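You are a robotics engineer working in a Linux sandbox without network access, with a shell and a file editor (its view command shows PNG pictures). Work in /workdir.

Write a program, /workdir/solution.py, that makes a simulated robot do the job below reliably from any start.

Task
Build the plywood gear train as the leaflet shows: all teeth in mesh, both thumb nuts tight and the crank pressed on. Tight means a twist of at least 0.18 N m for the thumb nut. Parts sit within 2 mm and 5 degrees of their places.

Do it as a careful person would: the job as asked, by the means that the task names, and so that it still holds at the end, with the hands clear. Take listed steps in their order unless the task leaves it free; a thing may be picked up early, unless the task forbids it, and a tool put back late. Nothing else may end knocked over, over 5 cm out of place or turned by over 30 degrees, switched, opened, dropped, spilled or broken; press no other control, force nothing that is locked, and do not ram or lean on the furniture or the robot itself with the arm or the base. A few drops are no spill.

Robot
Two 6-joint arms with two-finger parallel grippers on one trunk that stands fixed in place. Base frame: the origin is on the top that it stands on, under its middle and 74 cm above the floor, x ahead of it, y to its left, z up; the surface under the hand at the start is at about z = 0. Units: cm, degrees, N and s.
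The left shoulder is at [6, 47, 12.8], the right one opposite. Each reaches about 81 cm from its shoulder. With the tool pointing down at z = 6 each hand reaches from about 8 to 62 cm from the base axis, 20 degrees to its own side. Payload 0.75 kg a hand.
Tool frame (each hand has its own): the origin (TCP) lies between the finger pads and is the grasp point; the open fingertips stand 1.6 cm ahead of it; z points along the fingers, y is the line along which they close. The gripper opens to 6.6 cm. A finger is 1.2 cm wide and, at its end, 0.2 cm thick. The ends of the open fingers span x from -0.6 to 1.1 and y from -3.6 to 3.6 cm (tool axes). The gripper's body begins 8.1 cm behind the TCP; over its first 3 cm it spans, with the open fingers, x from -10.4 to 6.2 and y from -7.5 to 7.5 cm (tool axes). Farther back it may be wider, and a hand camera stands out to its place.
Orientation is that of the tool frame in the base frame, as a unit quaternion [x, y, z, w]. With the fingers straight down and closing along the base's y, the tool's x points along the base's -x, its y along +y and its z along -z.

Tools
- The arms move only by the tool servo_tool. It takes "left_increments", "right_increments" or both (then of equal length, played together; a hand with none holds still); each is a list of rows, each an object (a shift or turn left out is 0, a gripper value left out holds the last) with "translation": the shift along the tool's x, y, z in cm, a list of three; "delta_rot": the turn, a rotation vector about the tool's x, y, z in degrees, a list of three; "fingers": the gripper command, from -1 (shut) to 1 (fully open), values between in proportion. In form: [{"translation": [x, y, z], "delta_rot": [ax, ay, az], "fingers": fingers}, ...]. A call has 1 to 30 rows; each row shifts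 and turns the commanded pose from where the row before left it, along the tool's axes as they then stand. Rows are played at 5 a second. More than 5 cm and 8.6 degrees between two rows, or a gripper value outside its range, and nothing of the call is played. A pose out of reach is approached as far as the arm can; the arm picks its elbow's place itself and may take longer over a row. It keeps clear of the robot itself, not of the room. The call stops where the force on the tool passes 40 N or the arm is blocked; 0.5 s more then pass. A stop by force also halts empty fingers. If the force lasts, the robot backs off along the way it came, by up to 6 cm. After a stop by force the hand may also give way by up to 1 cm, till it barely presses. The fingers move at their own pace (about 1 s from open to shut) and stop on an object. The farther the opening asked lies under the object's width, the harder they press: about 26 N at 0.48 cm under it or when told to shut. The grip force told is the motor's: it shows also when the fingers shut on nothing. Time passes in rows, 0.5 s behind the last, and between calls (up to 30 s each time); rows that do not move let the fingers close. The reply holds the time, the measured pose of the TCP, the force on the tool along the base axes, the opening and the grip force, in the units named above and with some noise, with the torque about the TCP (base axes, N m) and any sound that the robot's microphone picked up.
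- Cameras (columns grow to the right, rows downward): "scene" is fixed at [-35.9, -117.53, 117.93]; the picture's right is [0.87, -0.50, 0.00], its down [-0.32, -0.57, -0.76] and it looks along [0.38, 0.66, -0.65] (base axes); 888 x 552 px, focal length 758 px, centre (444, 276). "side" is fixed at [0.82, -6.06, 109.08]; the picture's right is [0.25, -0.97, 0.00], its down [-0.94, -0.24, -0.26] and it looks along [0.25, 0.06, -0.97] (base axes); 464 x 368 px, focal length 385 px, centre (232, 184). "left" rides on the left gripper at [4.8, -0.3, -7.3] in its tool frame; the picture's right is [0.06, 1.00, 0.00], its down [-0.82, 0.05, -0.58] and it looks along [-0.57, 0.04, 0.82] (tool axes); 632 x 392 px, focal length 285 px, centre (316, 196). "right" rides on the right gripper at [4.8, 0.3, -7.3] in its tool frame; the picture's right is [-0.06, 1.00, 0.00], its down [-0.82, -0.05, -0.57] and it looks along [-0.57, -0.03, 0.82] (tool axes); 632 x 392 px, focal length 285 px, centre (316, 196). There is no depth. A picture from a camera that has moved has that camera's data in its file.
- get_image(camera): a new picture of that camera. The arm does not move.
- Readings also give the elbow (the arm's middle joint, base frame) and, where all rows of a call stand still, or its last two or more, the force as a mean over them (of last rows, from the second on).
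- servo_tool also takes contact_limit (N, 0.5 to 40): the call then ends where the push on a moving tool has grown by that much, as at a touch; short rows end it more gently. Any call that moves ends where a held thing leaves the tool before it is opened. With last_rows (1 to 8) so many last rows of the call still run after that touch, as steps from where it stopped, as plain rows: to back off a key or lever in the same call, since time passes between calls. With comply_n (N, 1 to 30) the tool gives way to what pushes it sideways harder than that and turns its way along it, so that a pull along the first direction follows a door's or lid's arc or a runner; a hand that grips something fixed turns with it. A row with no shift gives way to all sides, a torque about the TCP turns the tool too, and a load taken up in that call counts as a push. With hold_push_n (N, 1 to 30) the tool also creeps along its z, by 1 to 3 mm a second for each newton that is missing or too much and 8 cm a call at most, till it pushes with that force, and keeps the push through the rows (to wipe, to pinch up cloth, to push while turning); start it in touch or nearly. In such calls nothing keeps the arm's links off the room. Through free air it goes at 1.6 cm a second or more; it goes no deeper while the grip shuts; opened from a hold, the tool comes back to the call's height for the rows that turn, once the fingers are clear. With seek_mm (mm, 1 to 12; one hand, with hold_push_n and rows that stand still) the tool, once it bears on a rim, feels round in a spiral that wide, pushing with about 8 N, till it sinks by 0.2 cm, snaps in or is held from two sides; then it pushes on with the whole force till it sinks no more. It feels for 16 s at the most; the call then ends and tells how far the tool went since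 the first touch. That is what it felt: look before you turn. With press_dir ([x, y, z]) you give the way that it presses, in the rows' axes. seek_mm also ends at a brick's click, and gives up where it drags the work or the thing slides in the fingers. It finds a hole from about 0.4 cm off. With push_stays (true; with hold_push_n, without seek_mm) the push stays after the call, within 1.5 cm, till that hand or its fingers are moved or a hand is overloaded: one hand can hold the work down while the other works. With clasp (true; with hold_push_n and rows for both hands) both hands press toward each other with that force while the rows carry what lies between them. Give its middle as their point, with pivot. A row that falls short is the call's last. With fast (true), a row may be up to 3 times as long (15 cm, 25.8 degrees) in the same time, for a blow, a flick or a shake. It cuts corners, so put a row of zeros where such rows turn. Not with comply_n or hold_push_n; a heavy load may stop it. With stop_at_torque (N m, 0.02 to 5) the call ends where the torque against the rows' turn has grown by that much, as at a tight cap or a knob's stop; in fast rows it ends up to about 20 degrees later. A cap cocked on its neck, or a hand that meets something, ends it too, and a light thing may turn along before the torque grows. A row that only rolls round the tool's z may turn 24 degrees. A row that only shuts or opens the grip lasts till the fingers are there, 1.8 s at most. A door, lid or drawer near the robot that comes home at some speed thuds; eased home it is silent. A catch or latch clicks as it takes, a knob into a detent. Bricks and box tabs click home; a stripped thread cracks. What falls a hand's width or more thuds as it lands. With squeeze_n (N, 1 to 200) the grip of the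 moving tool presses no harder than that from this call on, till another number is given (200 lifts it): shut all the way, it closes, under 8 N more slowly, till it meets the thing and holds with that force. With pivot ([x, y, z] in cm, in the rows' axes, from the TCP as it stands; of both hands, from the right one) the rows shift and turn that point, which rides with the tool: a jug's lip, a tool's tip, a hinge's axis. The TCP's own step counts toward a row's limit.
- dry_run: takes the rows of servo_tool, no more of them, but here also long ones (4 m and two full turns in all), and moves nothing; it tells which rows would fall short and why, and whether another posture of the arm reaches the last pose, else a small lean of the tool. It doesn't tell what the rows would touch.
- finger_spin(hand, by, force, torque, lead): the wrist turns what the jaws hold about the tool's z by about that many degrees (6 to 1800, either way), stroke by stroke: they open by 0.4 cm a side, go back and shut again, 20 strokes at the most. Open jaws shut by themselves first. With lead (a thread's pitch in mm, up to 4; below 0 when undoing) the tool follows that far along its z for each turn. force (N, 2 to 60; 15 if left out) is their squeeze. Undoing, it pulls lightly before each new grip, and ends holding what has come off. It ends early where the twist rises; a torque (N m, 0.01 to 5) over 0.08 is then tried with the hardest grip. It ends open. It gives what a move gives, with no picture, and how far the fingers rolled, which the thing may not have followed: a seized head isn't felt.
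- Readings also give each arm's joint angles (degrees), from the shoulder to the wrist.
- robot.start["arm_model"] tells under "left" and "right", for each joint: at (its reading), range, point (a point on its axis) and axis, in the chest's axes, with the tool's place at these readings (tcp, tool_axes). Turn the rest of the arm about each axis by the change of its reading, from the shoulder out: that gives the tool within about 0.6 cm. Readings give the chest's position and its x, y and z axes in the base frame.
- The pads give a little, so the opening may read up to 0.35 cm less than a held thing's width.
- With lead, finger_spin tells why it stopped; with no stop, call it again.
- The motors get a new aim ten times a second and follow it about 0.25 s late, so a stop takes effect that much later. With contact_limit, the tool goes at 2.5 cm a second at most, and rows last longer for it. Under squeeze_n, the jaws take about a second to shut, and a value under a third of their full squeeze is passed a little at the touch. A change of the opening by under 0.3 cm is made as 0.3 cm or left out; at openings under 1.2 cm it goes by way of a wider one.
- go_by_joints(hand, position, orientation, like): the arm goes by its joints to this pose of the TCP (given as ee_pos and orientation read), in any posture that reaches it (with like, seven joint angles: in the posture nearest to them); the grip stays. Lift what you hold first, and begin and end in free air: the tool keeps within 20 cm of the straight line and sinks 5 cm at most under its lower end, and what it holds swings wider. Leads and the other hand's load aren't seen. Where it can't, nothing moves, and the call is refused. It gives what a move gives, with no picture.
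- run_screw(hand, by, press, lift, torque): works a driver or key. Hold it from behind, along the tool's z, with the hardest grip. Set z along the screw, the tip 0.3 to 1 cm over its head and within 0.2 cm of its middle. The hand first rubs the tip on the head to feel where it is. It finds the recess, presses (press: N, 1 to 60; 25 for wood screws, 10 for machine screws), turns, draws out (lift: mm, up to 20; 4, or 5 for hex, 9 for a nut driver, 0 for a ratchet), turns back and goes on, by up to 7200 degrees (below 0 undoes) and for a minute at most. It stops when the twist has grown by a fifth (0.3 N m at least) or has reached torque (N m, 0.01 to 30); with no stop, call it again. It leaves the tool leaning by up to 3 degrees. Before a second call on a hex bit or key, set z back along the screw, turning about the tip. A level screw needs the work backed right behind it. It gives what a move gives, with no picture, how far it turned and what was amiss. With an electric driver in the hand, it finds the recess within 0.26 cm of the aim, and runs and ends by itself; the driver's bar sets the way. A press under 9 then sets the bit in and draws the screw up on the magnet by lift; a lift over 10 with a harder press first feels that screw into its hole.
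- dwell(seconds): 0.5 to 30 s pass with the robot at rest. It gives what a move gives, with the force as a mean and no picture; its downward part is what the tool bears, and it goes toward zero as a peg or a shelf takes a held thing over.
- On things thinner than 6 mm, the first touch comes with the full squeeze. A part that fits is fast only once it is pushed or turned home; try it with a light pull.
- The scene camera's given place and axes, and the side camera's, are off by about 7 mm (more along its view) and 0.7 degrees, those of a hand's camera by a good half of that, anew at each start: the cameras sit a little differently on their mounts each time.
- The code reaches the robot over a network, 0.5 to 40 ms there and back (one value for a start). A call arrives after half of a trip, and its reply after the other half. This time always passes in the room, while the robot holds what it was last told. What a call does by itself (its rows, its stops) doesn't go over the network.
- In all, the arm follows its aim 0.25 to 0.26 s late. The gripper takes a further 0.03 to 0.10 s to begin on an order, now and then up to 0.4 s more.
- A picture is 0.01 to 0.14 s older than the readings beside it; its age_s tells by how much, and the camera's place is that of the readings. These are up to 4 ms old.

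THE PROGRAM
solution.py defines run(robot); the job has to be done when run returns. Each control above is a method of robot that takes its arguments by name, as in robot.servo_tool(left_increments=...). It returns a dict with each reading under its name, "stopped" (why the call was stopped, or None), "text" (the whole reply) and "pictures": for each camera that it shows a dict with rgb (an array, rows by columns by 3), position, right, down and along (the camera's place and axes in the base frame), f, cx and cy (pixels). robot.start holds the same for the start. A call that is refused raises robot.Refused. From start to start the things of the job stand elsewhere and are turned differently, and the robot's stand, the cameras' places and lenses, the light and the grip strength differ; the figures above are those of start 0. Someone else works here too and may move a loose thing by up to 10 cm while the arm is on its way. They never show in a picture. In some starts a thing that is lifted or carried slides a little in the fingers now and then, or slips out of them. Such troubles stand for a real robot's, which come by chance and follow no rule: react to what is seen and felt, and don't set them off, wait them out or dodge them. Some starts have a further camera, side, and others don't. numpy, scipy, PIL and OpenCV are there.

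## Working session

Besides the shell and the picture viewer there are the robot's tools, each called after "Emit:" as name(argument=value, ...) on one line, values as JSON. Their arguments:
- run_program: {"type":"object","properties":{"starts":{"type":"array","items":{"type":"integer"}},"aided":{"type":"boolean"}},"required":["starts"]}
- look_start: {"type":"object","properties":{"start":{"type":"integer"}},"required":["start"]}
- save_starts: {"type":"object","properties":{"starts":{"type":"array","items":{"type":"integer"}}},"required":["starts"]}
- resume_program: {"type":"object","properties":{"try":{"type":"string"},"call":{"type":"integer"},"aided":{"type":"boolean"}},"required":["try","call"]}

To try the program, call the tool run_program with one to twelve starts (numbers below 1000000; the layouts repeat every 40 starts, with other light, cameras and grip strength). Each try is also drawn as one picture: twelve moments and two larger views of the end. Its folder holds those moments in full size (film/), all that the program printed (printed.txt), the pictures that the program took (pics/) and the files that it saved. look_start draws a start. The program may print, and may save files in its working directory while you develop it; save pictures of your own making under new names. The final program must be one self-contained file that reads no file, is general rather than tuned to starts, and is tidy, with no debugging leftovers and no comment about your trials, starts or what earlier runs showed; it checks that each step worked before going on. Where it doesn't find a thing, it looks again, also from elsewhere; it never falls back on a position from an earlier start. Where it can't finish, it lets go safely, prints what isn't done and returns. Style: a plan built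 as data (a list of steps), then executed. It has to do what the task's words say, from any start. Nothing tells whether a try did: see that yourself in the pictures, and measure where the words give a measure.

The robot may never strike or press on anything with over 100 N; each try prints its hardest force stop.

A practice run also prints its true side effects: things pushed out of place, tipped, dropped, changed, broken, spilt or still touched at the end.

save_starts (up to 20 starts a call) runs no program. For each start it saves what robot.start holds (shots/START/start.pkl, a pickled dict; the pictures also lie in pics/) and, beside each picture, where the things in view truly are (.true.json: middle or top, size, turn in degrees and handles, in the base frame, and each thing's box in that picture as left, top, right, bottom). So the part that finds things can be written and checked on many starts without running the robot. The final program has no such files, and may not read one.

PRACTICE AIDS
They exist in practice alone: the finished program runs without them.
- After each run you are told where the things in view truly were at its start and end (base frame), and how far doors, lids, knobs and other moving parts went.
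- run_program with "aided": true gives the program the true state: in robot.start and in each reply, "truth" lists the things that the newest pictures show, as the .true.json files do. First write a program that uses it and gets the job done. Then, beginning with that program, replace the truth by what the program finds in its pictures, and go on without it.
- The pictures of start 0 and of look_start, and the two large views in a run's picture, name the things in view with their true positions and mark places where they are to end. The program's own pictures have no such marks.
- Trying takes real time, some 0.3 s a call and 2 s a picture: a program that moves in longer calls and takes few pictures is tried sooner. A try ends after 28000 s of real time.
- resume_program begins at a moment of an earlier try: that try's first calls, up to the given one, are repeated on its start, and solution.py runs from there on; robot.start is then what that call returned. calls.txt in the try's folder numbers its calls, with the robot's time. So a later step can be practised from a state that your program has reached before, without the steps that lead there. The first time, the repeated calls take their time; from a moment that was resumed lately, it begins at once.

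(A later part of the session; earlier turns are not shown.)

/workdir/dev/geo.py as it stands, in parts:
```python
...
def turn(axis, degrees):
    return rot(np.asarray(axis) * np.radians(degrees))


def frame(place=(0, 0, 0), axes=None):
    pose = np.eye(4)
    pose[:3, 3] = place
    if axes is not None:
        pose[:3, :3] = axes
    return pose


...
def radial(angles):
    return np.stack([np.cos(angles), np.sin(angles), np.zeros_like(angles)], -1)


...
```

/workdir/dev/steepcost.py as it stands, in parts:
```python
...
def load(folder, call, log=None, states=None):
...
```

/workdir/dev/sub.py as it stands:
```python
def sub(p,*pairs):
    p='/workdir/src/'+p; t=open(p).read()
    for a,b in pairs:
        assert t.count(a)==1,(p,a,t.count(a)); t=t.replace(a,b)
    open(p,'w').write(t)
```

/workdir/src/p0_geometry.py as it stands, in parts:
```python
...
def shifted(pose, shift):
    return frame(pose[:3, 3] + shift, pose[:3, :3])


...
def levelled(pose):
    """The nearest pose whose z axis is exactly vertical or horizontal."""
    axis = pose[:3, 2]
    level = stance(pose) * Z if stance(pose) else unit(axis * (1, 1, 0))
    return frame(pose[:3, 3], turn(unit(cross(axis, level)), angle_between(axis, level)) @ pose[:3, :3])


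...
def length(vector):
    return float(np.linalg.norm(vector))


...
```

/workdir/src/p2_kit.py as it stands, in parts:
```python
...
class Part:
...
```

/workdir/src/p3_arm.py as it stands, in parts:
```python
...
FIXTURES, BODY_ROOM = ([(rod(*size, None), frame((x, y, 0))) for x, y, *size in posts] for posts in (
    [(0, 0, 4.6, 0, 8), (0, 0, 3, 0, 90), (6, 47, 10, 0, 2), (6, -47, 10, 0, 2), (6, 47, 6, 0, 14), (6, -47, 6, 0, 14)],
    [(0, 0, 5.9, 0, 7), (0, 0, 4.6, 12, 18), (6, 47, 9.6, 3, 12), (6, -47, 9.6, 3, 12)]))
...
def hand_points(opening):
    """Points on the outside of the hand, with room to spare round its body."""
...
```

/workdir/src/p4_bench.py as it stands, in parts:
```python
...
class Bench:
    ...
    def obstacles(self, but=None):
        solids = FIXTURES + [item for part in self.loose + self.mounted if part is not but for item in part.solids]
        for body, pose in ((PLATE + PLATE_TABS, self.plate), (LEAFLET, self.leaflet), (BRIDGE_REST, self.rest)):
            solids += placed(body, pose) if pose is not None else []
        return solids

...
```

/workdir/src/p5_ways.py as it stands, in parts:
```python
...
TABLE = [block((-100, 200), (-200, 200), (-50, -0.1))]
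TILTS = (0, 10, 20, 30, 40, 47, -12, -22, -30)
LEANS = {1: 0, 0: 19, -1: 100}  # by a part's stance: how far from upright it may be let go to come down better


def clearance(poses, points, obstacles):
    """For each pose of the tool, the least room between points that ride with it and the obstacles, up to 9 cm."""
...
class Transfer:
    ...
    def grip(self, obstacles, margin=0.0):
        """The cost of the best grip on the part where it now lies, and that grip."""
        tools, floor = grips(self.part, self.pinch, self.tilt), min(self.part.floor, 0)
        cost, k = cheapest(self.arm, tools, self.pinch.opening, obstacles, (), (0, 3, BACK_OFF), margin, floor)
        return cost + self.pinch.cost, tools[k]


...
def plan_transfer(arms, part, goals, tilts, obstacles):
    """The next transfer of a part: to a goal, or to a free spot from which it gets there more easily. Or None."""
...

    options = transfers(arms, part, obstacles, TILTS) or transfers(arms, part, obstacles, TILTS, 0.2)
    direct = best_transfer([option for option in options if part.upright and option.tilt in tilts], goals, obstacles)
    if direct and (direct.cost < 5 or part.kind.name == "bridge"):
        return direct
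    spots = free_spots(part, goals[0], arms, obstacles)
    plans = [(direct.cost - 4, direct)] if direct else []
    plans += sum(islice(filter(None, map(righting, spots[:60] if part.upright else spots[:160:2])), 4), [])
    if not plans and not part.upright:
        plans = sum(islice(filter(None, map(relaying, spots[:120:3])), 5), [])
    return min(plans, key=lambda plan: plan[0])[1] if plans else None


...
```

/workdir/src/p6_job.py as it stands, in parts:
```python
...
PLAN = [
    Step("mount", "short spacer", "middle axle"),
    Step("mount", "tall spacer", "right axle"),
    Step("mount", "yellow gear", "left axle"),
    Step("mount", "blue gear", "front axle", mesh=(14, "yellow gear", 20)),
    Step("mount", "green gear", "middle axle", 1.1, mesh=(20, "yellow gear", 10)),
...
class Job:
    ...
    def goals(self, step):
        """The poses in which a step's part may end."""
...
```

```bash
cd /workdir; timeout 550 python dev/steepcost.py 051 052 053 055 056 058
```

```text
051_start238 38 0 [ 11.  -19.1] right -22 4.7 grip 2.4 all 7.5 steep 1 body [6.9 7.2]
051_start239 39 0 [ 45.1 -15.7] right 0 4.7 grip 1.0 all 1.7 steep 0 body [9. 9.]
051_start240 0 0 [ 47.1 -29.5] right -30 4.7 grip 3.4 all 7.6 steep 1 body [9. 9.]
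051_start241 1 0 [45.4 -8.2] right 10 1.2 grip 2.2 all 3.6 steep 0 body [9. 9.]
051_start242 2 0 [ 50.  -18.4] right 40 4.7 grip 4.7 all 7.7 steep 1 body [9. 9.]
051_start243 3 0 [ 21.3 -11.7] right 0 4.7 grip 3.3 all 3.9 steep 0 body [8.1 7.7]
051_start244 4 0 [13.9 -5. ] left -30 4.7 grip 3.7 all 8.5 steep 1 body [1.9 2.1]
051_start245 5 0 [ 27.7 -28.6] right 0 1.2 grip 1.4 all 3.0 steep 0 body [9. 9.]
051_start246 6 0 [10.7 -9.5] right 0 4.7 grip 1.9 all 3.0 steep 0 body [2. 2.]
051_start247 7 0 [ 12.9 -25.5] right -30 4.7 grip 4.8 all 9.3 steep 1 body [2.3 2.1]
051_start269 29 0 [ 24.8 -14.1] right -22 4.7 grip 3.2 all 8.4 steep 1 body [9. 9.]
051_start271 31 0 [ 44.9 -37.7] right -30 4.7 grip 2.8 all 7.0 steep 1 body [9. 9.]
052_start248 8 0 [34.2 -8.6] right 40 4.7 grip 6.0 all 8.3 steep 1 body [9. 9.]
052_start249 9 0 [ 39.6 -28.9] right -22 4.7 grip 2.9 all 7.9 steep 1 body [9. 9.]
052_start250 10 0 [  6.7 -24.1] right -30 4.7 grip 2.4 all 6.6 steep 1 body [4.1 4.4]
052_start251 11 0 [ 28.8 -29.6] right -30 4.7 grip 3.4 all 7.5 steep 1 body [9. 9.]
052_start252 12 0 [ 17.6 -26.3] right 0 1.2 grip 0.7 all 1.2 steep 0 body [5.5 5.1]
052_start253 13 0 [ 20.2 -23.2] right 40 4.7 grip 5.0 all 7.4 steep 1 body [9. 9.]
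052_start254 14 0 [ 34.6 -33.5] right -30 4.7 grip 3.6 all 7.8 steep 1 body [9. 9.]
052_start255 15 0 [ 18.5 -25.3] right 40 4.7 grip 5.8 all 8.3 steep 1 body [4.9 4.8]
052_start256 16 0 [ 24.8 -21.5] right 0 1.2 grip 1.2 all 3.1 steep 0 body [9. 9.]
052_start257 17 0 [ 27.4 -25.8] right -30 4.7 grip 2.9 all 7.1 steep 1 body [9. 9.]
052_start258 18 0 [ 28.3 -46.5] right 0 1.2 grip 1.2 all 2.0 steep 0 body [4.1 4. ]
052_start259 19 0 [ 10.3 -33.2] right -30 4.7 grip 2.2 all 6.3 steep 1 body [2.8 2.7]
053_start260 20 0 [ 20.7 -22.3] right -30 4.7 grip 2.3 all 6.5 steep 1 body [9. 9.]
053_start261 21 0 [  0.2 -22.2] right 0 4.7 grip 0.7 all 1.8 steep 0 body [7.3 7. ]
053_start262 22 0 [  8.3 -10.6] right 0 4.7 grip 2.5 all 4.5 steep 0 body [1.2 0.9]
053_start263 23 0 [12.8  6. ] right 0 4.7 grip 1.1 all 2.2 steep 0 body [1.7 1.4]
053_start264 24 0 [ 14.3 -19.4] right -22 4.7 grip 2.0 all 7.1 steep 1 body [3.6 3.8]
053_start265 25 0 [ 43.3 -13.3] right 0 4.7 grip 1.1 all 2.2 steep 0 body [9. 9.]
053_start266 26 0 [ 37.4 -26.6] right -30 4.7 grip 2.6 all 6.8 steep 1 body [9. 9.]
053_start267 27 0 [ 51.  -18.3] right 0 1.2 grip 1.9 all 2.6 steep 0 body [9. 9.]
053_start268 28 0 [ 12.9 -15.3] right -30 4.7 grip 4.0 all 8.1 steep 1 body [9. 9.]
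053_start270 30 0 [ 13.2 -34.2] right -22 1.2 grip 2.1 all 4.0 steep 0 body [1.6 1.8]
053_start272 32 0 [ 33.5 -29.2] right 40 4.7 grip 4.6 all 6.9 steep 1 body [9. 9.]
053_start273 33 0 [ 45.1 -38.6] right -22 4.7 grip 3.2 all 8.9 steep 1 body [9. 9.]
055_start252 12 0 [ 17.5 -26.3] right 0 1.2 grip 0.9 all 1.5 steep 0 body [5.5 5.1]
055_start253 13 0 [ 20.2 -23.2] right 40 4.7 grip 5.0 all 7.4 steep 1 body [9. 9.]
055_start255 15 0 [ 18.5 -25.2] right 40 4.7 grip 5.7 all 8.3 steep 1 body [5.  4.9]
055_start258 18 0 [ 28.3 -46.5] right 0 1.2 grip 1.1 all 1.9 steep 0 body [4.1 3.9]
055_start260 20 0 [ 20.4 -22.6] right -30 4.7 grip 2.2 all 6.4 steep 1 body [9. 9.]
055_start268 28 0 [ 12.8 -15.3] right -30 4.7 grip 3.8 all 8.0 steep 1 body [9. 9.]
056_start253 13 0 [ 20.1 -23.2] right 40 4.7 grip 4.9 all 7.3 steep 1 body [9. 9.]
056_start255 15 0 [ 18.5 -25.2] right 40 4.7 grip 5.8 all 8.2 steep 1 body [5. 5.]
056_start258 18 0 [ 28.3 -46.6] right 0 1.2 grip 1.2 all 2.0 steep 0 body [4.1 3.8]
056_start268 28 0 [ 13.  -15.3] right -30 4.7 grip 4.0 all 8.2 steep 1 body [9. 9.]
058_start223 23 0 [12.8  5.7] left -12 1.2 grip 1.1 all 2.4 steep 0 body [2.6 2.8]
058_start274 34 0 [ 48.1 -22.3] right -30 4.7 grip 2.8 all 7.1 steep 1 body [9. 9.]
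058_start275 35 0 [ 23.1 -35.9] right -22 4.7 grip 8.0 all 13.9 steep 1 body [0.8 0.7]
058_start278 38 0 [ 11.3 -19.2] right -22 4.7 grip 2.4 all 7.5 steep 1 body [6.8 7.3]
058_start281 1 0 [45.5 -8. ] right 10 1.2 grip 2.2 all 3.6 steep 0 body [9. 9.]
058_start284 4 0 [13.9 -5. ] left -30 4.7 grip 3.6 all 8.4 steep 1 body [1.8 2. ]
```

```bash
cd /workdir/dev; python - <<'EOF'
from sub import sub
sub('p5_ways.py',
("""    if not plans and not part.upright:
        plans = sum(islice(filter(None, map(relaying, spots[:120:3])), 5), [])
""",
"""    if not part.upright and all(plan.grip(obstacles)[0] > AWKWARD for _, plan in plans):
        plans = sum(islice(filter(None, map(relaying, spots[:120:3])), 5), []) or plans
"""),
("""TILTS = (0, 10, 20, 30, 40, 47, -12, -22, -30)
""",
"""TILTS = (0, 10, 20, 30, 40, 47, -12, -22, -30)
AWKWARD = 6.5      # cost of a grip from which a fallen part is laid elsewhere before it is righted
"""))
EOF
cd /workdir; timeout 550 python dev/steepcost.py 058; cat src/build.py; cat src/x_acc.py src/x_drop.py
```

```text
058_start223 23 0 [12.8  5.7] left -12 1.2 grip 1.1 all 2.4 steep 0 body [2.6 2.8]
058_start274 34 0 [ 48.1 -22.3] right -30 4.7 grip 2.8 all 7.1 steep 1 body [9. 9.]
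058_start275 35 0 [ 23.1 -35.9] right 0 1.2 grip 1.3 all 2.1 steep 0 body [3.2 2.9]
058_start278 38 0 [ 11.3 -19.2] right -22 4.7 grip 2.4 all 7.5 steep 1 body [6.8 7.3]
058_start281 1 0 [45.5 -8. ] right 10 1.2 grip 2.2 all 3.6 steep 0 body [9. 9.]
058_start284 4 0 [13.9 -5. ] left -30 4.7 grip 3.6 all 8.4 steep 1 body [1.8 2. ]
import sys,re
args=sys.argv[1:]; final='final' in args
files=[a for a in args if a.endswith('.py')]
import glob,os
os.chdir('/workdir/src')
base=sorted(f for f in glob.glob('p[0-8]_*.py'))
out=[]
for f in base+files+([] if final else ['hooks.py']):
    t=open(f).read()
    t=re.sub(r'^from p\d_\w+ import \*\n\n?','',t,flags=re.M)
    if final: t=''.join(l for l in t.splitlines(True) if '# DEV' not in l)
    out.append(t.strip('\n'))
open('/workdir/solution.py','w').write('\n\n\n'.join(out)+'\n')
print(sum(t.count('\n') for t in out),'lines')
_accept, _thread, _seen = Job.accept, Job.thread, set()
def _accept2(self, arm, step):
    if (0, str(step)) not in _seen and self.robot.log[-1][0] != 'x' and not _in[0]:
        _seen.add((0, str(step))); raise Trouble('pretend accept')
    return _accept(self, arm, step)
def _thread2(self, arm, step, feel):
    if (1, str(step)) not in _seen:
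        _seen.add((1, str(step))); raise Trouble('pretend thread')
    return _thread(self, arm, step, feel)
_in, _recover = [0], Job.recover
def _recover2(self, step):
    _in[0] = 1
    try: return _recover(self, step)
    finally: _in[0] = 0
Job.accept, Job.thread, Job.recover = _accept2, _thread2, _recover2
PLAN[:] = [PLAN[k] for k in (0, 1, 2, 3, 4, 5, 6, 9, 13)]
PLAN[7] = replace(PLAN[7], peg='right stud')
_take, _perform, _todo = Job.take, Job.perform, [0]
def _perform2(self, step):
    _todo[0] = 1
    try: _perform(self, step)
    except Trouble as t:
        LOG('GAVE UP', step, t); print('gave up', step, t)
        self.free_hand(); self.bench.mounted.append(Part(KINDS[step.part], self.goals(step)[0]))
def _take2(self, transfer):
    ok = _take(self, transfer)
    if ok and _todo[0]:
        _todo[0] = 0; arm = transfer.arm; rng = np.random.default_rng(int(abs(arm.reading[0, 3]) * 1000))
        flat = 'gear' in transfer.part.kind.name
        for _ in range(50):
            lean = rng.uniform(-30, 30) if flat else rng.choice([-1, 1]) * rng.uniform(15, 40)
            T = shifted(arm.pose, np.r_[rng.normal(0, 0.7, 2), rng.uniform(4, 8)]) @ frame(axes=turn(Y, lean))
            if np.isfinite(cheapest(arm, [T], 4, self.bench.obstacles())[0]): break
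        else: T = shifted(arm.pose, 5 * Z)
        arm.move(shifted(arm.pose, 3 * Z), T); LOG('DROP', transfer.part.kind.name, round(lean), T[:3, 3])
        arm.set_fingers(arm.opening + 1); arm.set_fingers(0)
        raise Trouble('dropped')
    return ok
Job.take, Job.perform = _take2, _perform2
```

```bash
cd /workdir; cat > dev/chain.py <<'EOF'
import sys, time
sys.path.insert(0,'/workdir/dev')
from steepcost import *
job = load('/workdir/runs/058_start275', 423); b = job.bench
crank = [p for p in b.loose if p.kind.name=='crank'][0]; step = PLAN[-3]; goals = job.goals(step)
rng = np.random.default_rng(int(sys.argv[1])); obst = b.obstacles(crank)
for n in range(int(sys.argv[2])):
    while True:
        xy = np.array([6,-47]) + rng.uniform(15,26)*radial(rng.uniform(-0.3,1.8))[:2]
        pose = frame((*xy,0), turn(Z, rng.uniform(0,360))) @ crank.kind.rests[rng.integers(2)]
        if clearance([pose], crank.kind.points, obst)[0] > 1.5: break
    part, out, t0 = Part(crank.kind, pose), [], time.time()
    for k in range(6):
        t = plan_transfer(job.arms, part, goals, step.tilts, obst)
        if t is None: out.append('NONE'); break
        c, tool = t.grip(obst)
        out.append(f"{t.arm.side[0]}{t.tilt}:{c:.1f}/{t.cost:.1f} b{clearance([tool], hand_points(t.pinch.opening), BODY_ROOM)[0]:.1f}")
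        if t.goals is goals: break
        moved = Part(part.kind, levelled(t.goal)); part = replace(moved, pose=shifted(moved.pose, -Z*moved.floor))
    print(xy, round(length(xy-(6,-47))), len(out), out, round(time.time()-t0), flush=True)
EOF
timeout 560 python dev/chain.py 1 60
```

```text
[  3.4 -26.5] 21 3 ['r0:1.0/1.8 b3.2', 'r-30:2.3/7.7 b4.2', 'r0:0.6/3.4 b5.6'] 8
[ 21.3 -36.8] 18 3 ['r0:1.1/3.5 b1.2', 'r40:5.0/7.6 b2.3', 'r0:0.6/3.4 b5.6'] 9
[ 18.8 -32.3] 20 3 ['r0:1.2/1.9 b2.3', 'r-30:2.4/7.7 b5.6', 'r0:0.6/3.4 b5.6'] 9
[ 25.3 -39. ] 21 3 ['r0:1.0/1.7 b2.5', 'r-30:2.5/7.8 b3.0', 'r0:0.6/3.4 b5.6'] 13
[ 20.6 -35.9] 18 2 ['r-30:2.8/7.0 b3.0', 'r0:0.6/3.4 b3.0'] 7
[ 22.7 -42.7] 17 3 ['r-12:1.8/4.2 b1.4', 'r-30:2.3/6.5 b1.6', 'r0:0.6/3.4 b3.0'] 14
[ 19.6 -35.1] 18 3 ['r-12:1.9/3.2 b2.1', 'r-30:2.3/7.7 b4.2', 'r0:0.6/3.4 b5.6'] 12
[ 21.4 -29.9] 23 2 ['r-30:2.7/8.1 b9.0', 'r0:0.6/3.4 b5.6'] 3
[  3.2 -30.5] 17 2 ['r-30:2.1/6.3 b6.8', 'r0:0.6/3.4 b3.0'] 3
[ 11.2 -25.8] 22 2 ['r-30:2.0/6.2 b5.5', 'r0:0.6/3.4 b3.0'] 4
[ 30.5 -52.4] 25 2 ['r40:5.3/7.9 b6.7', 'r0:0.6/3.4 b5.6'] 8
[ 13.8 -33.4] 16 3 ['r-30:2.5/5.9 b2.4', 'r-30:2.4/6.5 b3.3', 'r0:0.6/3.4 b3.0'] 10
[ 26.9 -41.8] 22 3 ['r0:1.2/2.2 b2.8', 'r-30:2.2/7.6 b3.8', 'r0:0.6/3.4 b5.6'] 10
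[ 11.9 -27.2] 21 2 ['r40:8.2/10.7 b0.7', 'r0:0.6/3.4 b5.6'] 7
[ 16.1 -25.2] 24 2 ['r-22:2.3/7.7 b4.4', 'r0:1.1/3.9 b6.3'] 6
[ 29.7 -44.6] 24 2 ['r-30:2.6/6.8 b9.0', 'r0:0.6/3.4 b3.0'] 8
[  7.5 -22.6] 24 2 ['r-22:2.7/8.5 b2.0', 'r0:0.5/3.3 b2.1'] 4
[ 23.3 -52.1] 18 3 ['r-12:1.6/3.8 b1.7', 'r-30:2.5/6.7 b6.1', 'r0:0.6/3.4 b3.0'] 12
[  8.7 -24.2] 23 2 ['r40:4.5/6.9 b8.7', 'r0:0.6/3.4 b2.2'] 7
[  9.9 -25.3] 22 3 ['r0:0.7/1.4 b3.9', 'r-30:2.5/6.7 b6.1', 'r0:0.6/3.4 b3.0'] 10
[ 18.6 -36.1] 17 3 ['r-12:2.1/5.0 b1.1', 'r-30:2.2/7.6 b2.5', 'r0:0.6/3.4 b5.6'] 8
[ 26.8 -52.3] 21 3 ['r0:1.2/2.0 b2.8', 'r-30:2.3/6.5 b2.1', 'r0:0.6/3.4 b3.0'] 13
[  9.4 -22.1] 25 2 ['r30:4.4/9.8 b2.6', 'r0:0.6/3.4 b2.2'] 4
[ 10.5 -29.9] 18 3 ['r0:0.7/1.4 b1.6', 'r-30:2.3/7.7 b4.8', 'r0:0.6/3.4 b5.6'] 10
[ 29.8 -51. ] 24 2 ['r-30:3.3/7.5 b2.7', 'r0:0.6/3.4 b3.0'] 5
[ 23.9 -40.2] 19 3 ['r0:0.9/1.6 b1.5', 'r-30:2.4/6.6 b3.8', 'r0:0.6/3.4 b3.0'] 12
[ 20.6 -38.4] 17 3 ['r-12:1.8/3.3 b1.4', 'r-30:2.2/7.6 b3.8', 'r0:0.6/3.4 b5.6'] 9
[ 25.6 -48.5] 20 3 ['r0:1.1/1.7 b1.6', 'r-30:2.5/6.7 b6.1', 'r0:0.6/3.4 b3.0'] 13
[ 12.5 -29. ] 19 2 ['r-30:2.1/6.3 b2.3', 'r0:0.6/3.4 b3.0'] 7
[ 18.7 -26. ] 25 2 ['r-22:4.8/10.6 b1.1', 'r0:0.5/3.3 b2.1'] 5
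[ 18.5 -33. ] 19 2 ['r-30:2.8/8.2 b3.0', 'r0:0.6/3.4 b5.6'] 5
[ 23.2 -42.8] 18 2 ['r40:4.8/7.3 b1.3', 'r0:0.6/3.4 b5.6'] 7
[ 10.7 -29.8] 18 2 ['r-30:2.2/7.5 b1.9', 'r0:0.6/3.4 b5.6'] 9
[ 22.  -36.4] 19 3 ['r0:0.8/1.6 b1.9', 'r-30:2.3/6.5 b1.4', 'r0:0.6/3.4 b3.0'] 16
[ 17.9 -30.9] 20 3 ['r0:0.7/1.9 b1.2', 'r40:5.0/7.6 b1.8', 'r0:0.6/3.4 b5.6'] 15
[ 21.2 -35.6] 19 2 ['r-30:2.4/7.8 b8.9', 'r0:0.6/3.4 b5.6'] 5
[ 22.1 -45. ] 16 2 ['r-30:2.6/6.8 b6.2', 'r0:0.6/3.4 b3.0'] 4
[ 17.3 -32.4] 18 3 ['r0:1.1/2.9 b1.1', 'r-30:2.5/6.7 b6.1', 'r0:0.6/3.4 b3.0'] 13
[ 10.9 -24. ] 24 2 ['r-30:2.5/7.9 b6.2', 'r0:0.6/3.4 b5.6'] 9
[ 16.3 -24.1] 25 2 ['r-30:2.2/7.5 b9.0', 'r0:0.6/3.4 b5.6'] 7
[ 17.9 -36.5] 16 2 ['r-30:2.8/7.0 b3.4', 'r0:0.6/3.4 b3.0'] 5
[ 10.5 -26.9] 21 2 ['r40:4.6/6.9 b7.8', 'r0:0.6/3.4 b2.2'] 7
[ 22.3 -30.1] 23 2 ['r40:4.6/7.0 b8.0', 'r0:0.6/3.4 b2.2'] 8
[ 24.4 -40.9] 19 3 ['r-12:1.7/3.2 b1.2', 'r-30:2.2/7.6 b3.8', 'r0:0.6/3.4 b5.6'] 9
[ 11.3 -31.5] 16 3 ['r-12:1.3/2.6 b2.1', 'r-30:2.4/7.8 b5.9', 'r0:0.6/3.4 b5.6'] 10
[  7.8 -29.5] 18 2 ['r-30:2.4/6.6 b6.4', 'r0:0.6/3.4 b3.0'] 4
[ 19.6 -25.2] 26 2 ['r-30:2.5/7.9 b8.7', 'r0:0.6/3.4 b5.6'] 9
[ 21.9 -37.7] 18 3 ['r-12:1.8/3.1 b1.9', 'r-30:2.4/7.8 b5.7', 'r0:0.6/3.4 b5.6'] 11
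[  2.5 -30.1] 17 2 ['r-30:2.1/7.5 b1.7', 'r0:0.6/3.4 b5.6'] 7
[ 25.4 -36.4] 22 2 ['r-30:2.4/6.6 b9.0', 'r0:0.6/3.4 b3.0'] 4
[ 25.8 -52.4] 21 2 ['r40:5.1/7.7 b3.6', 'r0:0.6/3.4 b5.6'] 7
[ 11.4 -29.7] 18 2 ['r-30:2.2/7.6 b8.1', 'r0:0.6/3.4 b5.6'] 4
[  5.5 -29.7] 17 3 ['r-12:1.2/4.3 b2.0', 'r-30:2.2/7.6 b4.0', 'r0:0.6/3.4 b5.6'] 8
[ 31.2 -40.6] 26 3 ['r0:1.2/1.9 b7.2', 'r-30:2.4/6.6 b3.9', 'r0:0.6/3.4 b3.0'] 11
[  9.8 -25.7] 22 2 ['r-30:2.0/6.2 b6.4', 'r0:0.6/3.4 b3.0'] 5
[ 28.7 -52.7] 23 2 ['r-30:2.7/6.9 b5.2', 'r0:0.6/3.4 b3.0'] 8
[ 20.6 -34.7] 19 2 ['r-30:2.9/7.1 b3.3', 'r0:0.6/3.4 b3.0'] 8
[ 24.4 -36.6] 21 3 ['r0:0.9/1.6 b2.5', 'r-30:2.4/6.6 b5.6', 'r0:0.6/3.4 b3.0'] 15
[  7.3 -25.4] 22 2 ['r-30:2.2/6.4 b3.3', 'r0:0.6/3.4 b3.0'] 10
[ 10.1 -29.3] 18 2 ['r40:4.6/7.1 b1.8', 'r0:0.6/3.4 b5.6'] 8
```

```bash
cd /workdir; python src/build.py final; awk 'length>120' solution.py; grep -n 'LOG\|DEBUG\|DEV' solution.py | head; python -m pyflakes solution.py 2>/dev/null | head; rm -rf src_bak_059; cp -r src src_bak_059; cp solution.py src_bak_059/final.py; df -h /workdir | tail -1
```

```text
1961 lines
/dev/vda        252G  7.5G   74G  10% /
```

Emit:
run_program(starts=[315,286,287,288,289,290,291,292,293,294,295,296])

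```text
start 315: the program ran to its end; ended at 725 s after 500 calls; force stops 0; side effects: none; picture: runs/059_start315/film.png
truly, at the start (base frame, cm): short spacer middle [31.9, 14.5, 0.6], turned 132.0 degrees; tall spacer middle [19.3, 11.4, 1.1], turned -50.0 degrees; black pillar middle [35.0, -30.3, 2.1], turned -145.0 degrees; black pillar middle [30.3, -23.5, 2.1], turned -110.0 degrees; blue gear middle [54.3, 35.7, 2.2], turned 24.0 degrees; yellow gear middle [20.4, 29.0, 0.9], turned 89.0 degrees; green gear middle [43.0, 20.2, 0.9], turned -46.0 degrees; red gear middle [44.5, -40.0, 0.9], turned -106.0 degrees; gear bridge middle [44.3, -9.4, 1.7], turned -91.0 degrees; thumb nut middle [24.4, -28.7, 0.7], turned 119.0 degrees; thumb nut middle [18.9, -50.7, 0.7], turned -97.0 degrees; orange crank middle [24.2, -37.8, 1.0], turned -5.0 degrees; bridge rest middle [44.3, -9.4, 0.7], turned -91.0 degrees; leaflet middle [64.6, -7.5, 13.3], turned -90.0 degrees
truly, at the end (base frame, cm): tall spacer middle [35.0, -11.1, 2.9], turned -38.0 degrees; black pillar middle [35.0, -16.2, 3.9], turned -96.0 degrees; black pillar middle [35.0, 6.2, 3.9], turned -98.0 degrees; blue gear middle [29.1, -2.9, 4.0], turned 28.0 degrees; yellow gear middle [35.0, 0.5, 2.7], turned 60.0 degrees; green gear middle [35.0, -5.5, 3.8], turned -50.0 degrees; red gear middle [35.0, -11.1, 4.9], turned -61.0 degrees; gear bridge middle [35.0, -4.9, 6.2], turned -90.0 degrees; thumb nut middle [35.0, 6.2, 7.2], turned 143.0 degrees; thumb nut middle [35.0, -16.2, 7.2], turned -51.0 degrees; orange crank middle [29.1, -4.0, 6.3], turned -90.0 degrees

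start 286: the program ran to its end; ended at 697 s after 452 calls; force stops 0; side effects: none; picture: runs/059_start286/film.png
truly, at the start (base frame, cm): short spacer middle [34.8, 36.3, 0.6], turned 158.0 degrees; tall spacer middle [16.3, 7.4, 1.1], turned -163.0 degrees; black pillar middle [49.2, -14.2, 2.1], turned 46.0 degrees; black pillar middle [18.2, -40.4, 2.1], turned -100.0 degrees; blue gear middle [16.3, 34.5, 2.2], turned -133.0 degrees; yellow gear middle [32.0, 47.8, 0.9], turned 170.0 degrees; green gear middle [36.4, 27.2, 0.9], turned 6.0 degrees; red gear middle [27.3, -29.9, 0.9], turned -150.0 degrees; gear bridge middle [45.0, 7.0, 1.7], turned -96.0 degrees; thumb nut middle [44.5, -28.3, 0.7], turned 41.0 degrees; thumb nut middle [18.3, 2.7, 0.7], turned 74.0 degrees; orange crank middle [9.1, -10.7, 1.0], turned -105.0 degrees; bridge rest middle [45.0, 7.0, 0.7], turned -96.0 degrees; leaflet middle [68.6, 8.2, 13.3], turned -96.0 degrees
truly, at the end (base frame, cm): short spacer middle [35.0, 4.5, 2.4], turned 146.0 degrees; tall spacer middle [35.0, -1.1, 2.9], turned -165.0 degrees; black pillar middle [35.0, 16.2, 3.8], turned 51.0 degrees; black pillar middle [35.0, -6.2, 3.9], turned -28.0 degrees; blue gear middle [29.1, 7.1, 4.0], turned -129.0 degrees; yellow gear middle [35.0, 10.5, 2.7], turned 168.0 degrees; green gear middle [35.0, 4.5, 3.8], turned -12.0 degrees; red gear middle [35.0, -1.1, 4.9], turned -123.0 degrees; gear bridge middle [35.0, 5.0, 6.2], turned -90.0 degrees; thumb nut middle [35.0, -6.2, 7.2], turned 54.0 degrees; thumb nut middle [35.0, 16.2, 7.1], turned 66.0 degrees; orange crank middle [29.1, 5.9, 6.3], turned -90.0 degrees

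start 287: the program ran to its end; ended at 730 s after 476 calls; force stops 0; side effects: none; picture: runs/059_start287/film.png
truly, at the start (base frame, cm): short spacer middle [44.6, 17.3, 0.6], turned -83.0 degrees; tall spacer middle [33.8, 30.7, 1.1], turned -144.0 degrees; black pillar middle [29.7, -19.6, 2.1], turned -45.0 degrees; black pillar middle [45.5, 2.1, 2.1], turned -99.0 degrees; blue gear middle [46.2, 45.6, 2.2], turned 8.0 degrees; yellow gear middle [25.1, 36.8, 0.9], turned -107.0 degrees; green gear middle [1.1, 30.9, 0.9], turned 81.0 degrees; red gear middle [49.5, -14.8, 0.9], turned -23.0 degrees; gear bridge middle [39.2, 9.2, 1.7], turned -96.0 degrees; thumb nut middle [11.8, -35.7, 0.7], turned -114.0 degrees; thumb nut middle [30.6, -33.0, 0.7], turned -44.0 degrees; orange crank middle [14.3, -26.1, 1.0], turned 31.0 degrees; bridge rest middle [39.2, 9.2, 0.7], turned -96.0 degrees; leaflet middle [61.5, 17.7, 13.3], turned -93.0 degrees
truly, at the end (base frame, cm): tall spacer middle [30.0, 3.9, 2.9], turned -144.0 degrees; black pillar middle [30.0, -1.2, 3.9], turned -9.0 degrees; black pillar middle [30.1, 21.2, 3.9], turned -99.0 degrees; blue gear middle [24.1, 12.1, 4.0], turned 0.0 degrees; yellow gear middle [30.0, 15.5, 2.7], turned -120.0 degrees; green gear middle [30.0, 9.5, 3.8], turned 79.0 degrees; red gear middle [30.0, 3.9, 4.9], turned -15.0 degrees; gear bridge middle [30.0, 10.0, 6.2], turned -90.0 degrees; thumb nut middle [30.0, -1.2, 7.2], turned -92.0 degrees; thumb nut middle [30.0, 21.2, 7.2], turned -9.0 degrees; orange crank middle [24.1, 11.0, 6.3], turned -90.0 degrees; bridge rest middle [39.2, 9.2, 0.7], turned -96.0 degrees

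start 288: the program ran to its end; ended at 677 s after 448 calls; force stops 0; side effects: none; picture: runs/059_start288/film.png
truly, at the start (base frame, cm): short spacer middle [13.0, 0.6, 0.6], turned 52.0 degrees; tall spacer middle [39.4, 19.8, 1.1], turned -117.0 degrees; black pillar middle [18.9, -32.0, 2.1], turned -133.0 degrees; black pillar middle [16.4, 5.6, 2.1], turned 81.0 degrees; blue gear middle [28.7, 29.6, 2.2], turned 33.0 degrees; yellow gear middle [9.5, 16.5, 0.9], turned 44.0 degrees; green gear middle [27.5, 43.9, 0.9], turned -134.0 degrees; red gear middle [34.9, -20.3, 0.9], turned -108.0 degrees; gear bridge middle [41.0, -0.7, 1.7], turned -95.0 degrees; thumb nut middle [22.4, -12.2, 0.7], turned 128.0 degrees; thumb nut middle [4.0, -31.6, 0.7], turned 52.0 degrees; orange crank middle [33.2, -10.6, 1.0], turned -70.0 degrees; leaflet middle [62.6, 21.8, 13.3], turned -101.0 degrees
truly, at the end (base frame, cm): short spacer middle [30.0, 9.5, 2.4], turned 53.0 degrees; tall spacer middle [30.0, 3.9, 2.9], turned -153.0 degrees; black pillar middle [30.0, -1.2, 3.9], turned -72.0 degrees; black pillar middle [30.0, 21.2, 3.9], turned 81.0 degrees; blue gear middle [24.1, 12.1, 4.0], turned 40.0 degrees; yellow gear middle [30.0, 15.5, 2.7], turned 49.0 degrees; green gear middle [30.0, 9.5, 3.8], turned -149.0 degrees; red gear middle [30.0, 3.9, 4.9], turned -88.0 degrees; gear bridge middle [30.0, 10.1, 6.2], turned -90.0 degrees; thumb nut middle [30.0, 21.2, 7.2], turned 149.0 degrees; thumb nut middle [30.0, -1.2, 7.2], turned 15.0 degrees; orange crank middle [24.1, 11.0, 6.3], turned -90.0 degrees; leaflet middle [62.6, 21.8, 13.3], turned -101.0 degrees

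start 289: the program ran to its end; ended at 756 s after 495 calls; force stops 0; side effects: none; picture: runs/059_start289/film.png
truly, at the start (base frame, cm): short spacer middle [10.6, 0.7, 0.6], turned -27.0 degrees; tall spacer middle [13.0, 15.4, 1.1], turned -39.0 degrees; black pillar middle [6.0, -12.2, 2.1], turned 164.0 degrees; black pillar middle [32.9, -38.9, 2.1], turned 70.0 degrees; blue gear middle [22.5, 21.7, 2.2], turned -120.0 degrees; yellow gear middle [33.9, 18.7, 0.9], turned 174.0 degrees; green gear middle [39.7, 34.0, 0.9], turned -83.0 degrees; red gear middle [28.0, -26.6, 0.9], turned -6.0 degrees; gear bridge middle [38.7, -2.3, 1.7], turned -94.0 degrees; thumb nut middle [2.6, -19.1, 0.7], turned 4.0 degrees; thumb nut middle [10.3, -14.5, 0.7], turned -84.0 degrees; orange crank middle [38.0, -30.1, 1.0], turned -85.0 degrees; bridge rest middle [38.7, -2.3, 0.7], turned -94.0 degrees; leaflet middle [57.8, -4.4, 13.3], turned -85.0 degrees
truly, at the end (base frame, cm): short spacer middle [25.0, -5.5, 2.4], turned -13.0 degrees; tall spacer middle [25.0, -11.1, 2.9], turned -39.0 degrees; black pillar middle [25.0, 6.2, 3.9], turned 164.0 degrees; black pillar middle [25.0, -16.2, 3.9], turned 118.0 degrees; blue gear middle [19.1, -2.9, 4.0], turned -119.0 degrees; yellow gear middle [25.0, 0.5, 2.7], turned 177.0 degrees; green gear middle [25.0, -5.5, 3.8], turned -88.0 degrees; red gear middle [25.0, -11.1, 4.9], turned 20.0 degrees; gear bridge middle [25.0, -5.0, 6.2], turned -90.0 degrees; thumb nut middle [-6.4, -19.1, 0.7], turned 7.0 degrees; thumb nut middle [25.0, 6.2, 7.2], turned -92.0 degrees; orange crank middle [38.0, -30.1, 1.0], turned -85.0 degrees
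Stopped, because the thumb nut is no longer where it was. Not done: mount the thumb nut on the right stud; tighten the thumb nut on the right stud; mount the crank on the shaft; press the crank on the shaft; straighten the crank on the shaft

start 290: the program ran to its end; ended at 679 s after 443 calls; force stops 0; side effects: none; picture: runs/059_start290/film.png
truly, at the start (base frame, cm): short spacer middle [25.5, 23.0, 0.6], turned 90.0 degrees; tall spacer middle [28.6, 16.9, 1.1], turned -103.0 degrees; black pillar middle [21.3, -14.0, 2.1], turned 1.0 degrees; black pillar middle [12.8, -9.6, 2.1], turned 146.0 degrees; blue gear middle [28.7, 40.1, 2.2], turned -73.0 degrees; yellow gear middle [35.4, 29.9, 0.9], turned 2.0 degrees; green gear middle [43.6, 18.2, 0.9], turned -3.0 degrees; red gear middle [26.9, -30.1, 0.9], turned -30.0 degrees; gear bridge middle [47.5, -10.4, 1.7], turned -82.0 degrees; thumb nut middle [38.5, -45.6, 0.7], turned 93.0 degrees; thumb nut middle [43.2, -37.8, 0.7], turned -165.0 degrees; orange crank middle [6.3, -22.6, 1.0], turned 161.0 degrees; bridge rest middle [47.5, -10.4, 0.7], turned -82.0 degrees; leaflet middle [67.3, 6.1, 13.3], turned -95.0 degrees
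truly, at the end (base frame, cm): short spacer middle [35.0, -5.5, 2.4], turned 78.0 degrees; tall spacer middle [35.0, -11.1, 2.9], turned -78.0 degrees; black pillar middle [35.0, -16.2, 3.9], turned 37.0 degrees; black pillar middle [35.0, 6.2, 3.9], turned 141.0 degrees; blue gear middle [29.1, -2.9, 4.0], turned -79.0 degrees; yellow gear middle [35.0, 0.5, 2.7], turned -48.0 degrees; green gear middle [35.0, -5.5, 3.8], turned -11.0 degrees; red gear middle [35.0, -11.1, 4.9], turned -4.0 degrees; gear bridge middle [35.0, -4.9, 6.2], turned -90.0 degrees; thumb nut middle [35.0, -16.2, 7.2], turned -147.0 degrees; thumb nut middle [35.0, 6.2, 7.2], turned -154.0 degrees; orange crank middle [29.1, -4.0, 6.3], turned -90.0 degrees

start 291: the program ran to its end; ended at 739 s after 475 calls; force stops 0; side effects: none; picture: runs/059_start291/film.png
truly, at the start (base frame, cm): short spacer middle [30.4, 33.6, 0.6], turned 136.0 degrees; tall spacer middle [46.1, 25.5, 1.1], turned 20.0 degrees; black pillar middle [51.9, -18.5, 2.1], turned -48.0 degrees; black pillar middle [39.3, -34.8, 2.1], turned -67.0 degrees; blue gear middle [21.5, 44.5, 2.2], turned 55.0 degrees; yellow gear middle [13.6, 17.5, 0.9], turned 170.0 degrees; green gear middle [41.3, 38.1, 0.9], turned 84.0 degrees; red gear middle [29.5, -22.4, 0.9], turned -93.0 degrees; gear bridge middle [43.7, -6.9, 1.7], turned -108.0 degrees; thumb nut middle [9.3, -2.4, 0.7], turned -145.0 degrees; thumb nut middle [15.2, -28.5, 0.7], turned -1.0 degrees; orange crank middle [30.1, -31.0, 1.0], turned 9.0 degrees; bridge rest middle [43.7, -6.9, 0.7], turned -108.0 degrees; leaflet middle [66.0, -5.0, 13.3], turned -89.0 degrees
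truly, at the end (base frame, cm): short spacer middle [35.0, 4.5, 2.4], turned 137.0 degrees; black pillar middle [35.0, 16.1, 3.9], turned -12.0 degrees; black pillar middle [35.0, -6.2, 3.9], turned 5.0 degrees; blue gear middle [29.1, 7.1, 4.0], turned 52.0 degrees; yellow gear middle [35.0, 10.5, 2.7], turned 168.0 degrees; green gear middle [35.0, 4.5, 3.8], turned 60.0 degrees; red gear middle [35.0, -1.1, 4.9], turned -83.0 degrees; gear bridge middle [35.0, 5.0, 6.2], turned -90.0 degrees; thumb nut middle [35.0, 16.2, 7.2], turned -155.0 degrees; thumb nut middle [35.0, -6.2, 7.2], turned 14.0 degrees; orange crank middle [29.1, 5.9, 6.3], turned -91.0 degrees

start 292: the program ran to its end; ended at 722 s after 479 calls; force stops 0; side effects: none; picture: runs/059_start292/film.png
truly, at the start (base frame, cm): short spacer middle [52.5, 6.0, 0.6], turned 145.0 degrees; tall spacer middle [20.2, 3.6, 1.1], turned 34.0 degrees; black pillar middle [9.6, -28.1, 2.1], turned 38.0 degrees; black pillar middle [47.4, -33.8, 2.1], turned -95.0 degrees; blue gear middle [32.2, 39.0, 2.2], turned -170.0 degrees; yellow gear middle [17.8, 18.9, 0.9], turned 152.0 degrees; green gear middle [37.9, 23.2, 0.9], turned -157.0 degrees; red gear middle [34.6, -30.9, 0.9], turned 138.0 degrees; gear bridge middle [45.2, 3.2, 1.7], turned -90.0 degrees; thumb nut middle [34.8, -44.3, 0.7], turned 112.0 degrees; thumb nut middle [13.2, -7.7, 0.7], turned 106.0 degrees; orange crank middle [17.8, -28.4, 1.0], turned -34.0 degrees; bridge rest middle [45.2, 3.2, 0.7], turned -90.0 degrees; leaflet middle [66.4, -6.0, 13.3], turned -89.0 degrees
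truly, at the end (base frame, cm): short spacer middle [35.0, -5.5, 2.4], turned 120.0 degrees; tall spacer middle [35.0, -11.1, 2.9], turned 58.0 degrees; black pillar middle [35.0, 6.2, 3.9], turned 93.0 degrees; black pillar middle [35.0, -16.2, 3.9], turned -35.0 degrees; blue gear middle [29.1, -2.9, 4.0], turned 179.0 degrees; yellow gear middle [35.0, 0.5, 2.7], turned 132.0 degrees; green gear middle [35.0, -5.5, 3.8], turned -156.0 degrees; red gear middle [35.0, -11.1, 4.9], turned 177.0 degrees; gear bridge middle [34.9, -5.0, 6.2], turned -90.0 degrees; thumb nut middle [35.0, -16.2, 7.2], turned 135.0 degrees; thumb nut middle [35.0, 6.2, 7.2], turned 136.0 degrees; orange crank middle [29.1, -4.0, 6.3], turned -91.0 degrees

start 293: the program ran to its end; ended at 741 s after 459 calls; force stops 0; side effects: none; picture: runs/059_start293/film.png
truly, at the start (base frame, cm): short spacer middle [6.8, 24.9, 0.6], turned -26.0 degrees; tall spacer middle [43.8, 19.5, 1.1], turned 60.0 degrees; black pillar middle [34.3, -33.5, 2.1], turned -52.0 degrees; black pillar middle [37.8, -45.8, 2.1], turned -26.0 degrees; blue gear middle [18.6, 26.6, 2.2], turned 54.0 degrees; yellow gear middle [31.9, 20.4, 0.9], turned 70.0 degrees; green gear middle [31.1, 35.9, 0.9], turned 148.0 degrees; red gear middle [49.0, -30.3, 0.9], turned -113.0 degrees; gear bridge middle [50.2, -7.2, 1.7], turned -75.0 degrees; thumb nut middle [26.1, -44.7, 0.7], turned 85.0 degrees; thumb nut middle [14.0, -26.6, 0.7], turned -87.0 degrees; orange crank middle [22.1, -23.7, 1.0], turned 48.0 degrees; bridge rest middle [50.2, -7.2, 0.7], turned -75.0 degrees
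truly, at the end (base frame, cm): tall spacer middle [35.0, -11.1, 2.9], turned 84.0 degrees; black pillar middle [35.0, 6.2, 3.9], turned -28.0 degrees; black pillar middle [35.0, -16.2, 3.9], turned 58.0 degrees; blue gear middle [29.1, -2.9, 4.0], turned 52.0 degrees; yellow gear middle [35.0, 0.5, 2.7], turned 61.0 degrees; green gear middle [35.0, -5.5, 3.8], turned 129.0 degrees; red gear middle [35.0, -11.1, 4.9], turned -83.0 degrees; gear bridge middle [35.0, -5.0, 6.2], turned -90.0 degrees; thumb nut middle [35.0, -16.2, 7.2], turned 109.0 degrees; thumb nut middle [35.0, 6.2, 7.2], turned -71.0 degrees; orange crank middle [29.1, -4.0, 6.3], turned -90.0 degrees

start 294: the program ran to its end; ended at 688 s after 429 calls; force stops 0; side effects: none; picture: runs/059_start294/film.png
truly, at the start (base frame, cm): short spacer middle [15.8, 3.3, 0.6], turned 48.0 degrees; tall spacer middle [20.2, 16.5, 1.1], turned 139.0 degrees; black pillar middle [26.9, -20.0, 2.1], turned -141.0 degrees; black pillar middle [31.5, -16.3, 2.1], turned -129.0 degrees; blue gear middle [4.5, 18.5, 2.2], turned 35.0 degrees; yellow gear middle [45.1, 26.0, 0.9], turned -1.0 degrees; green gear middle [28.9, 43.6, 0.9], turned -130.0 degrees; red gear middle [42.5, -24.3, 0.9], turned 86.0 degrees; gear bridge middle [46.0, -5.6, 1.7], turned -93.0 degrees; thumb nut middle [16.8, 11.5, 0.7], turned -3.0 degrees; thumb nut middle [21.4, -16.0, 0.7], turned 25.0 degrees; orange crank middle [35.2, -35.6, 1.0], turned -15.0 degrees
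truly, at the end (base frame, cm): short spacer middle [35.0, 4.5, 2.4], turned 49.0 degrees; tall spacer middle [35.0, -1.1, 2.9], turned 139.0 degrees; black pillar middle [35.1, -6.2, 3.9], turned -81.0 degrees; black pillar middle [35.0, 16.2, 3.9], turned -128.0 degrees; blue gear middle [29.1, 7.1, 4.0], turned 26.0 degrees; yellow gear middle [35.0, 10.5, 2.7], turned -12.0 degrees; green gear middle [35.0, 4.5, 3.8], turned -138.0 degrees; red gear middle [35.0, -1.1, 4.9], turned 127.0 degrees; gear bridge middle [35.0, 5.0, 6.2], turned -90.0 degrees; thumb nut middle [35.0, 16.2, 7.2], turned -21.0 degrees; thumb nut middle [35.0, -6.2, 7.2], turned 44.0 degrees; orange crank middle [29.1, 5.9, 6.3], turned -90.0 degrees

start 295: the program ran to its end; ended at 701 s after 444 calls; force stops 0; side effects: none; picture: runs/059_start295/film.png
truly, at the start (base frame, cm): short spacer middle [12.9, 4.8, 0.6], turned -135.0 degrees; tall spacer middle [42.5, 31.6, 1.1], turned -102.0 degrees; black pillar middle [30.3, -34.0, 2.1], turned 33.0 degrees; black pillar middle [18.8, -3.4, 2.1], turned -104.0 degrees; blue gear middle [36.1, 31.6, 2.2], turned -3.0 degrees; yellow gear middle [7.3, 14.7, 0.9], turned 94.0 degrees; green gear middle [37.1, 41.6, 0.9], turned 78.0 degrees; red gear middle [1.5, -30.0, 0.9], turned -88.0 degrees; gear bridge middle [45.5, 7.0, 1.7], turned -68.0 degrees; thumb nut middle [42.9, -8.6, 0.7], turned 140.0 degrees; thumb nut middle [29.3, -18.8, 0.7], turned -95.0 degrees; orange crank middle [17.0, -26.2, 1.0], turned -100.0 degrees; bridge rest middle [45.5, 7.0, 0.7], turned -68.0 degrees; leaflet middle [63.7, 16.2, 13.3], turned -92.0 degrees
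truly, at the end (base frame, cm): short spacer middle [30.0, 9.5, 2.4], turned -135.0 degrees; tall spacer middle [30.0, 3.9, 2.9], turned -101.0 degrees; black pillar middle [30.0, -1.2, 3.9], turned 105.0 degrees; black pillar middle [30.0, 21.2, 3.9], turned -105.0 degrees; blue gear middle [24.1, 12.1, 4.0], turned -9.0 degrees; yellow gear middle [30.0, 15.5, 2.7], turned 84.0 degrees; green gear middle [30.0, 9.5, 3.8], turned 84.0 degrees; red gear middle [30.0, 3.9, 4.9], turned 163.0 degrees; gear bridge middle [30.0, 9.9, 6.2], turned -90.0 degrees; thumb nut middle [30.0, 21.2, 7.2], turned 150.0 degrees; thumb nut middle [30.0, -1.2, 7.2], turned 7.0 degrees; orange crank middle [24.1, 10.9, 6.3], turned -90.0 degrees

start 296: the program ran to its end; ended at 713 s after 455 calls; force stops 0; side effects: none; picture: runs/059_start296/film.png
truly, at the start (base frame, cm): short spacer middle [17.2, -1.3, 0.6], turned -133.0 degrees; tall spacer middle [9.6, 0.2, 1.1], turned 169.0 degrees; black pillar middle [15.8, 4.3, 2.1], turned -69.0 degrees; black pillar middle [33.1, -27.9, 2.1], turned 25.0 degrees; blue gear middle [8.5, 16.6, 2.2], turned 121.0 degrees; yellow gear middle [28.5, 48.9, 0.9], turned -75.0 degrees; green gear middle [24.8, 34.6, 0.9], turned -143.0 degrees; red gear middle [8.2, -11.2, 0.9], turned -82.0 degrees; gear bridge middle [42.6, -1.4, 1.7], turned -97.0 degrees; thumb nut middle [43.4, -22.0, 0.7], turned -36.0 degrees; thumb nut middle [19.3, -30.2, 0.7], turned 171.0 degrees; orange crank middle [24.5, -20.1, 1.0], turned 161.0 degrees; bridge rest middle [42.6, -1.4, 0.7], turned -97.0 degrees; leaflet middle [58.6, -1.6, 13.3], turned -90.0 degrees
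truly, at the end (base frame, cm): short spacer middle [30.0, 4.5, 2.4], turned -145.0 degrees; tall spacer middle [30.0, -1.1, 2.9], turned 108.0 degrees; black pillar middle [30.0, 16.2, 3.9], turned -70.0 degrees; black pillar middle [30.0, -6.2, 3.9], turned 97.0 degrees; blue gear middle [24.1, 7.1, 4.0], turned 128.0 degrees; yellow gear middle [30.0, 10.5, 2.7], turned -120.0 degrees; green gear middle [30.0, 4.5, 3.8], turned -156.0 degrees; red gear middle [30.0, -1.1, 4.9], turned -83.0 degrees; gear bridge middle [30.0, 5.1, 6.2], turned -90.0 degrees; thumb nut middle [30.0, 16.2, 7.2], turned -21.0 degrees; thumb nut middle [30.0, -6.2, 7.2], turned -169.0 degrees; orange crank middle [24.1, 5.9, 6.3], turned -90.0 degrees
```

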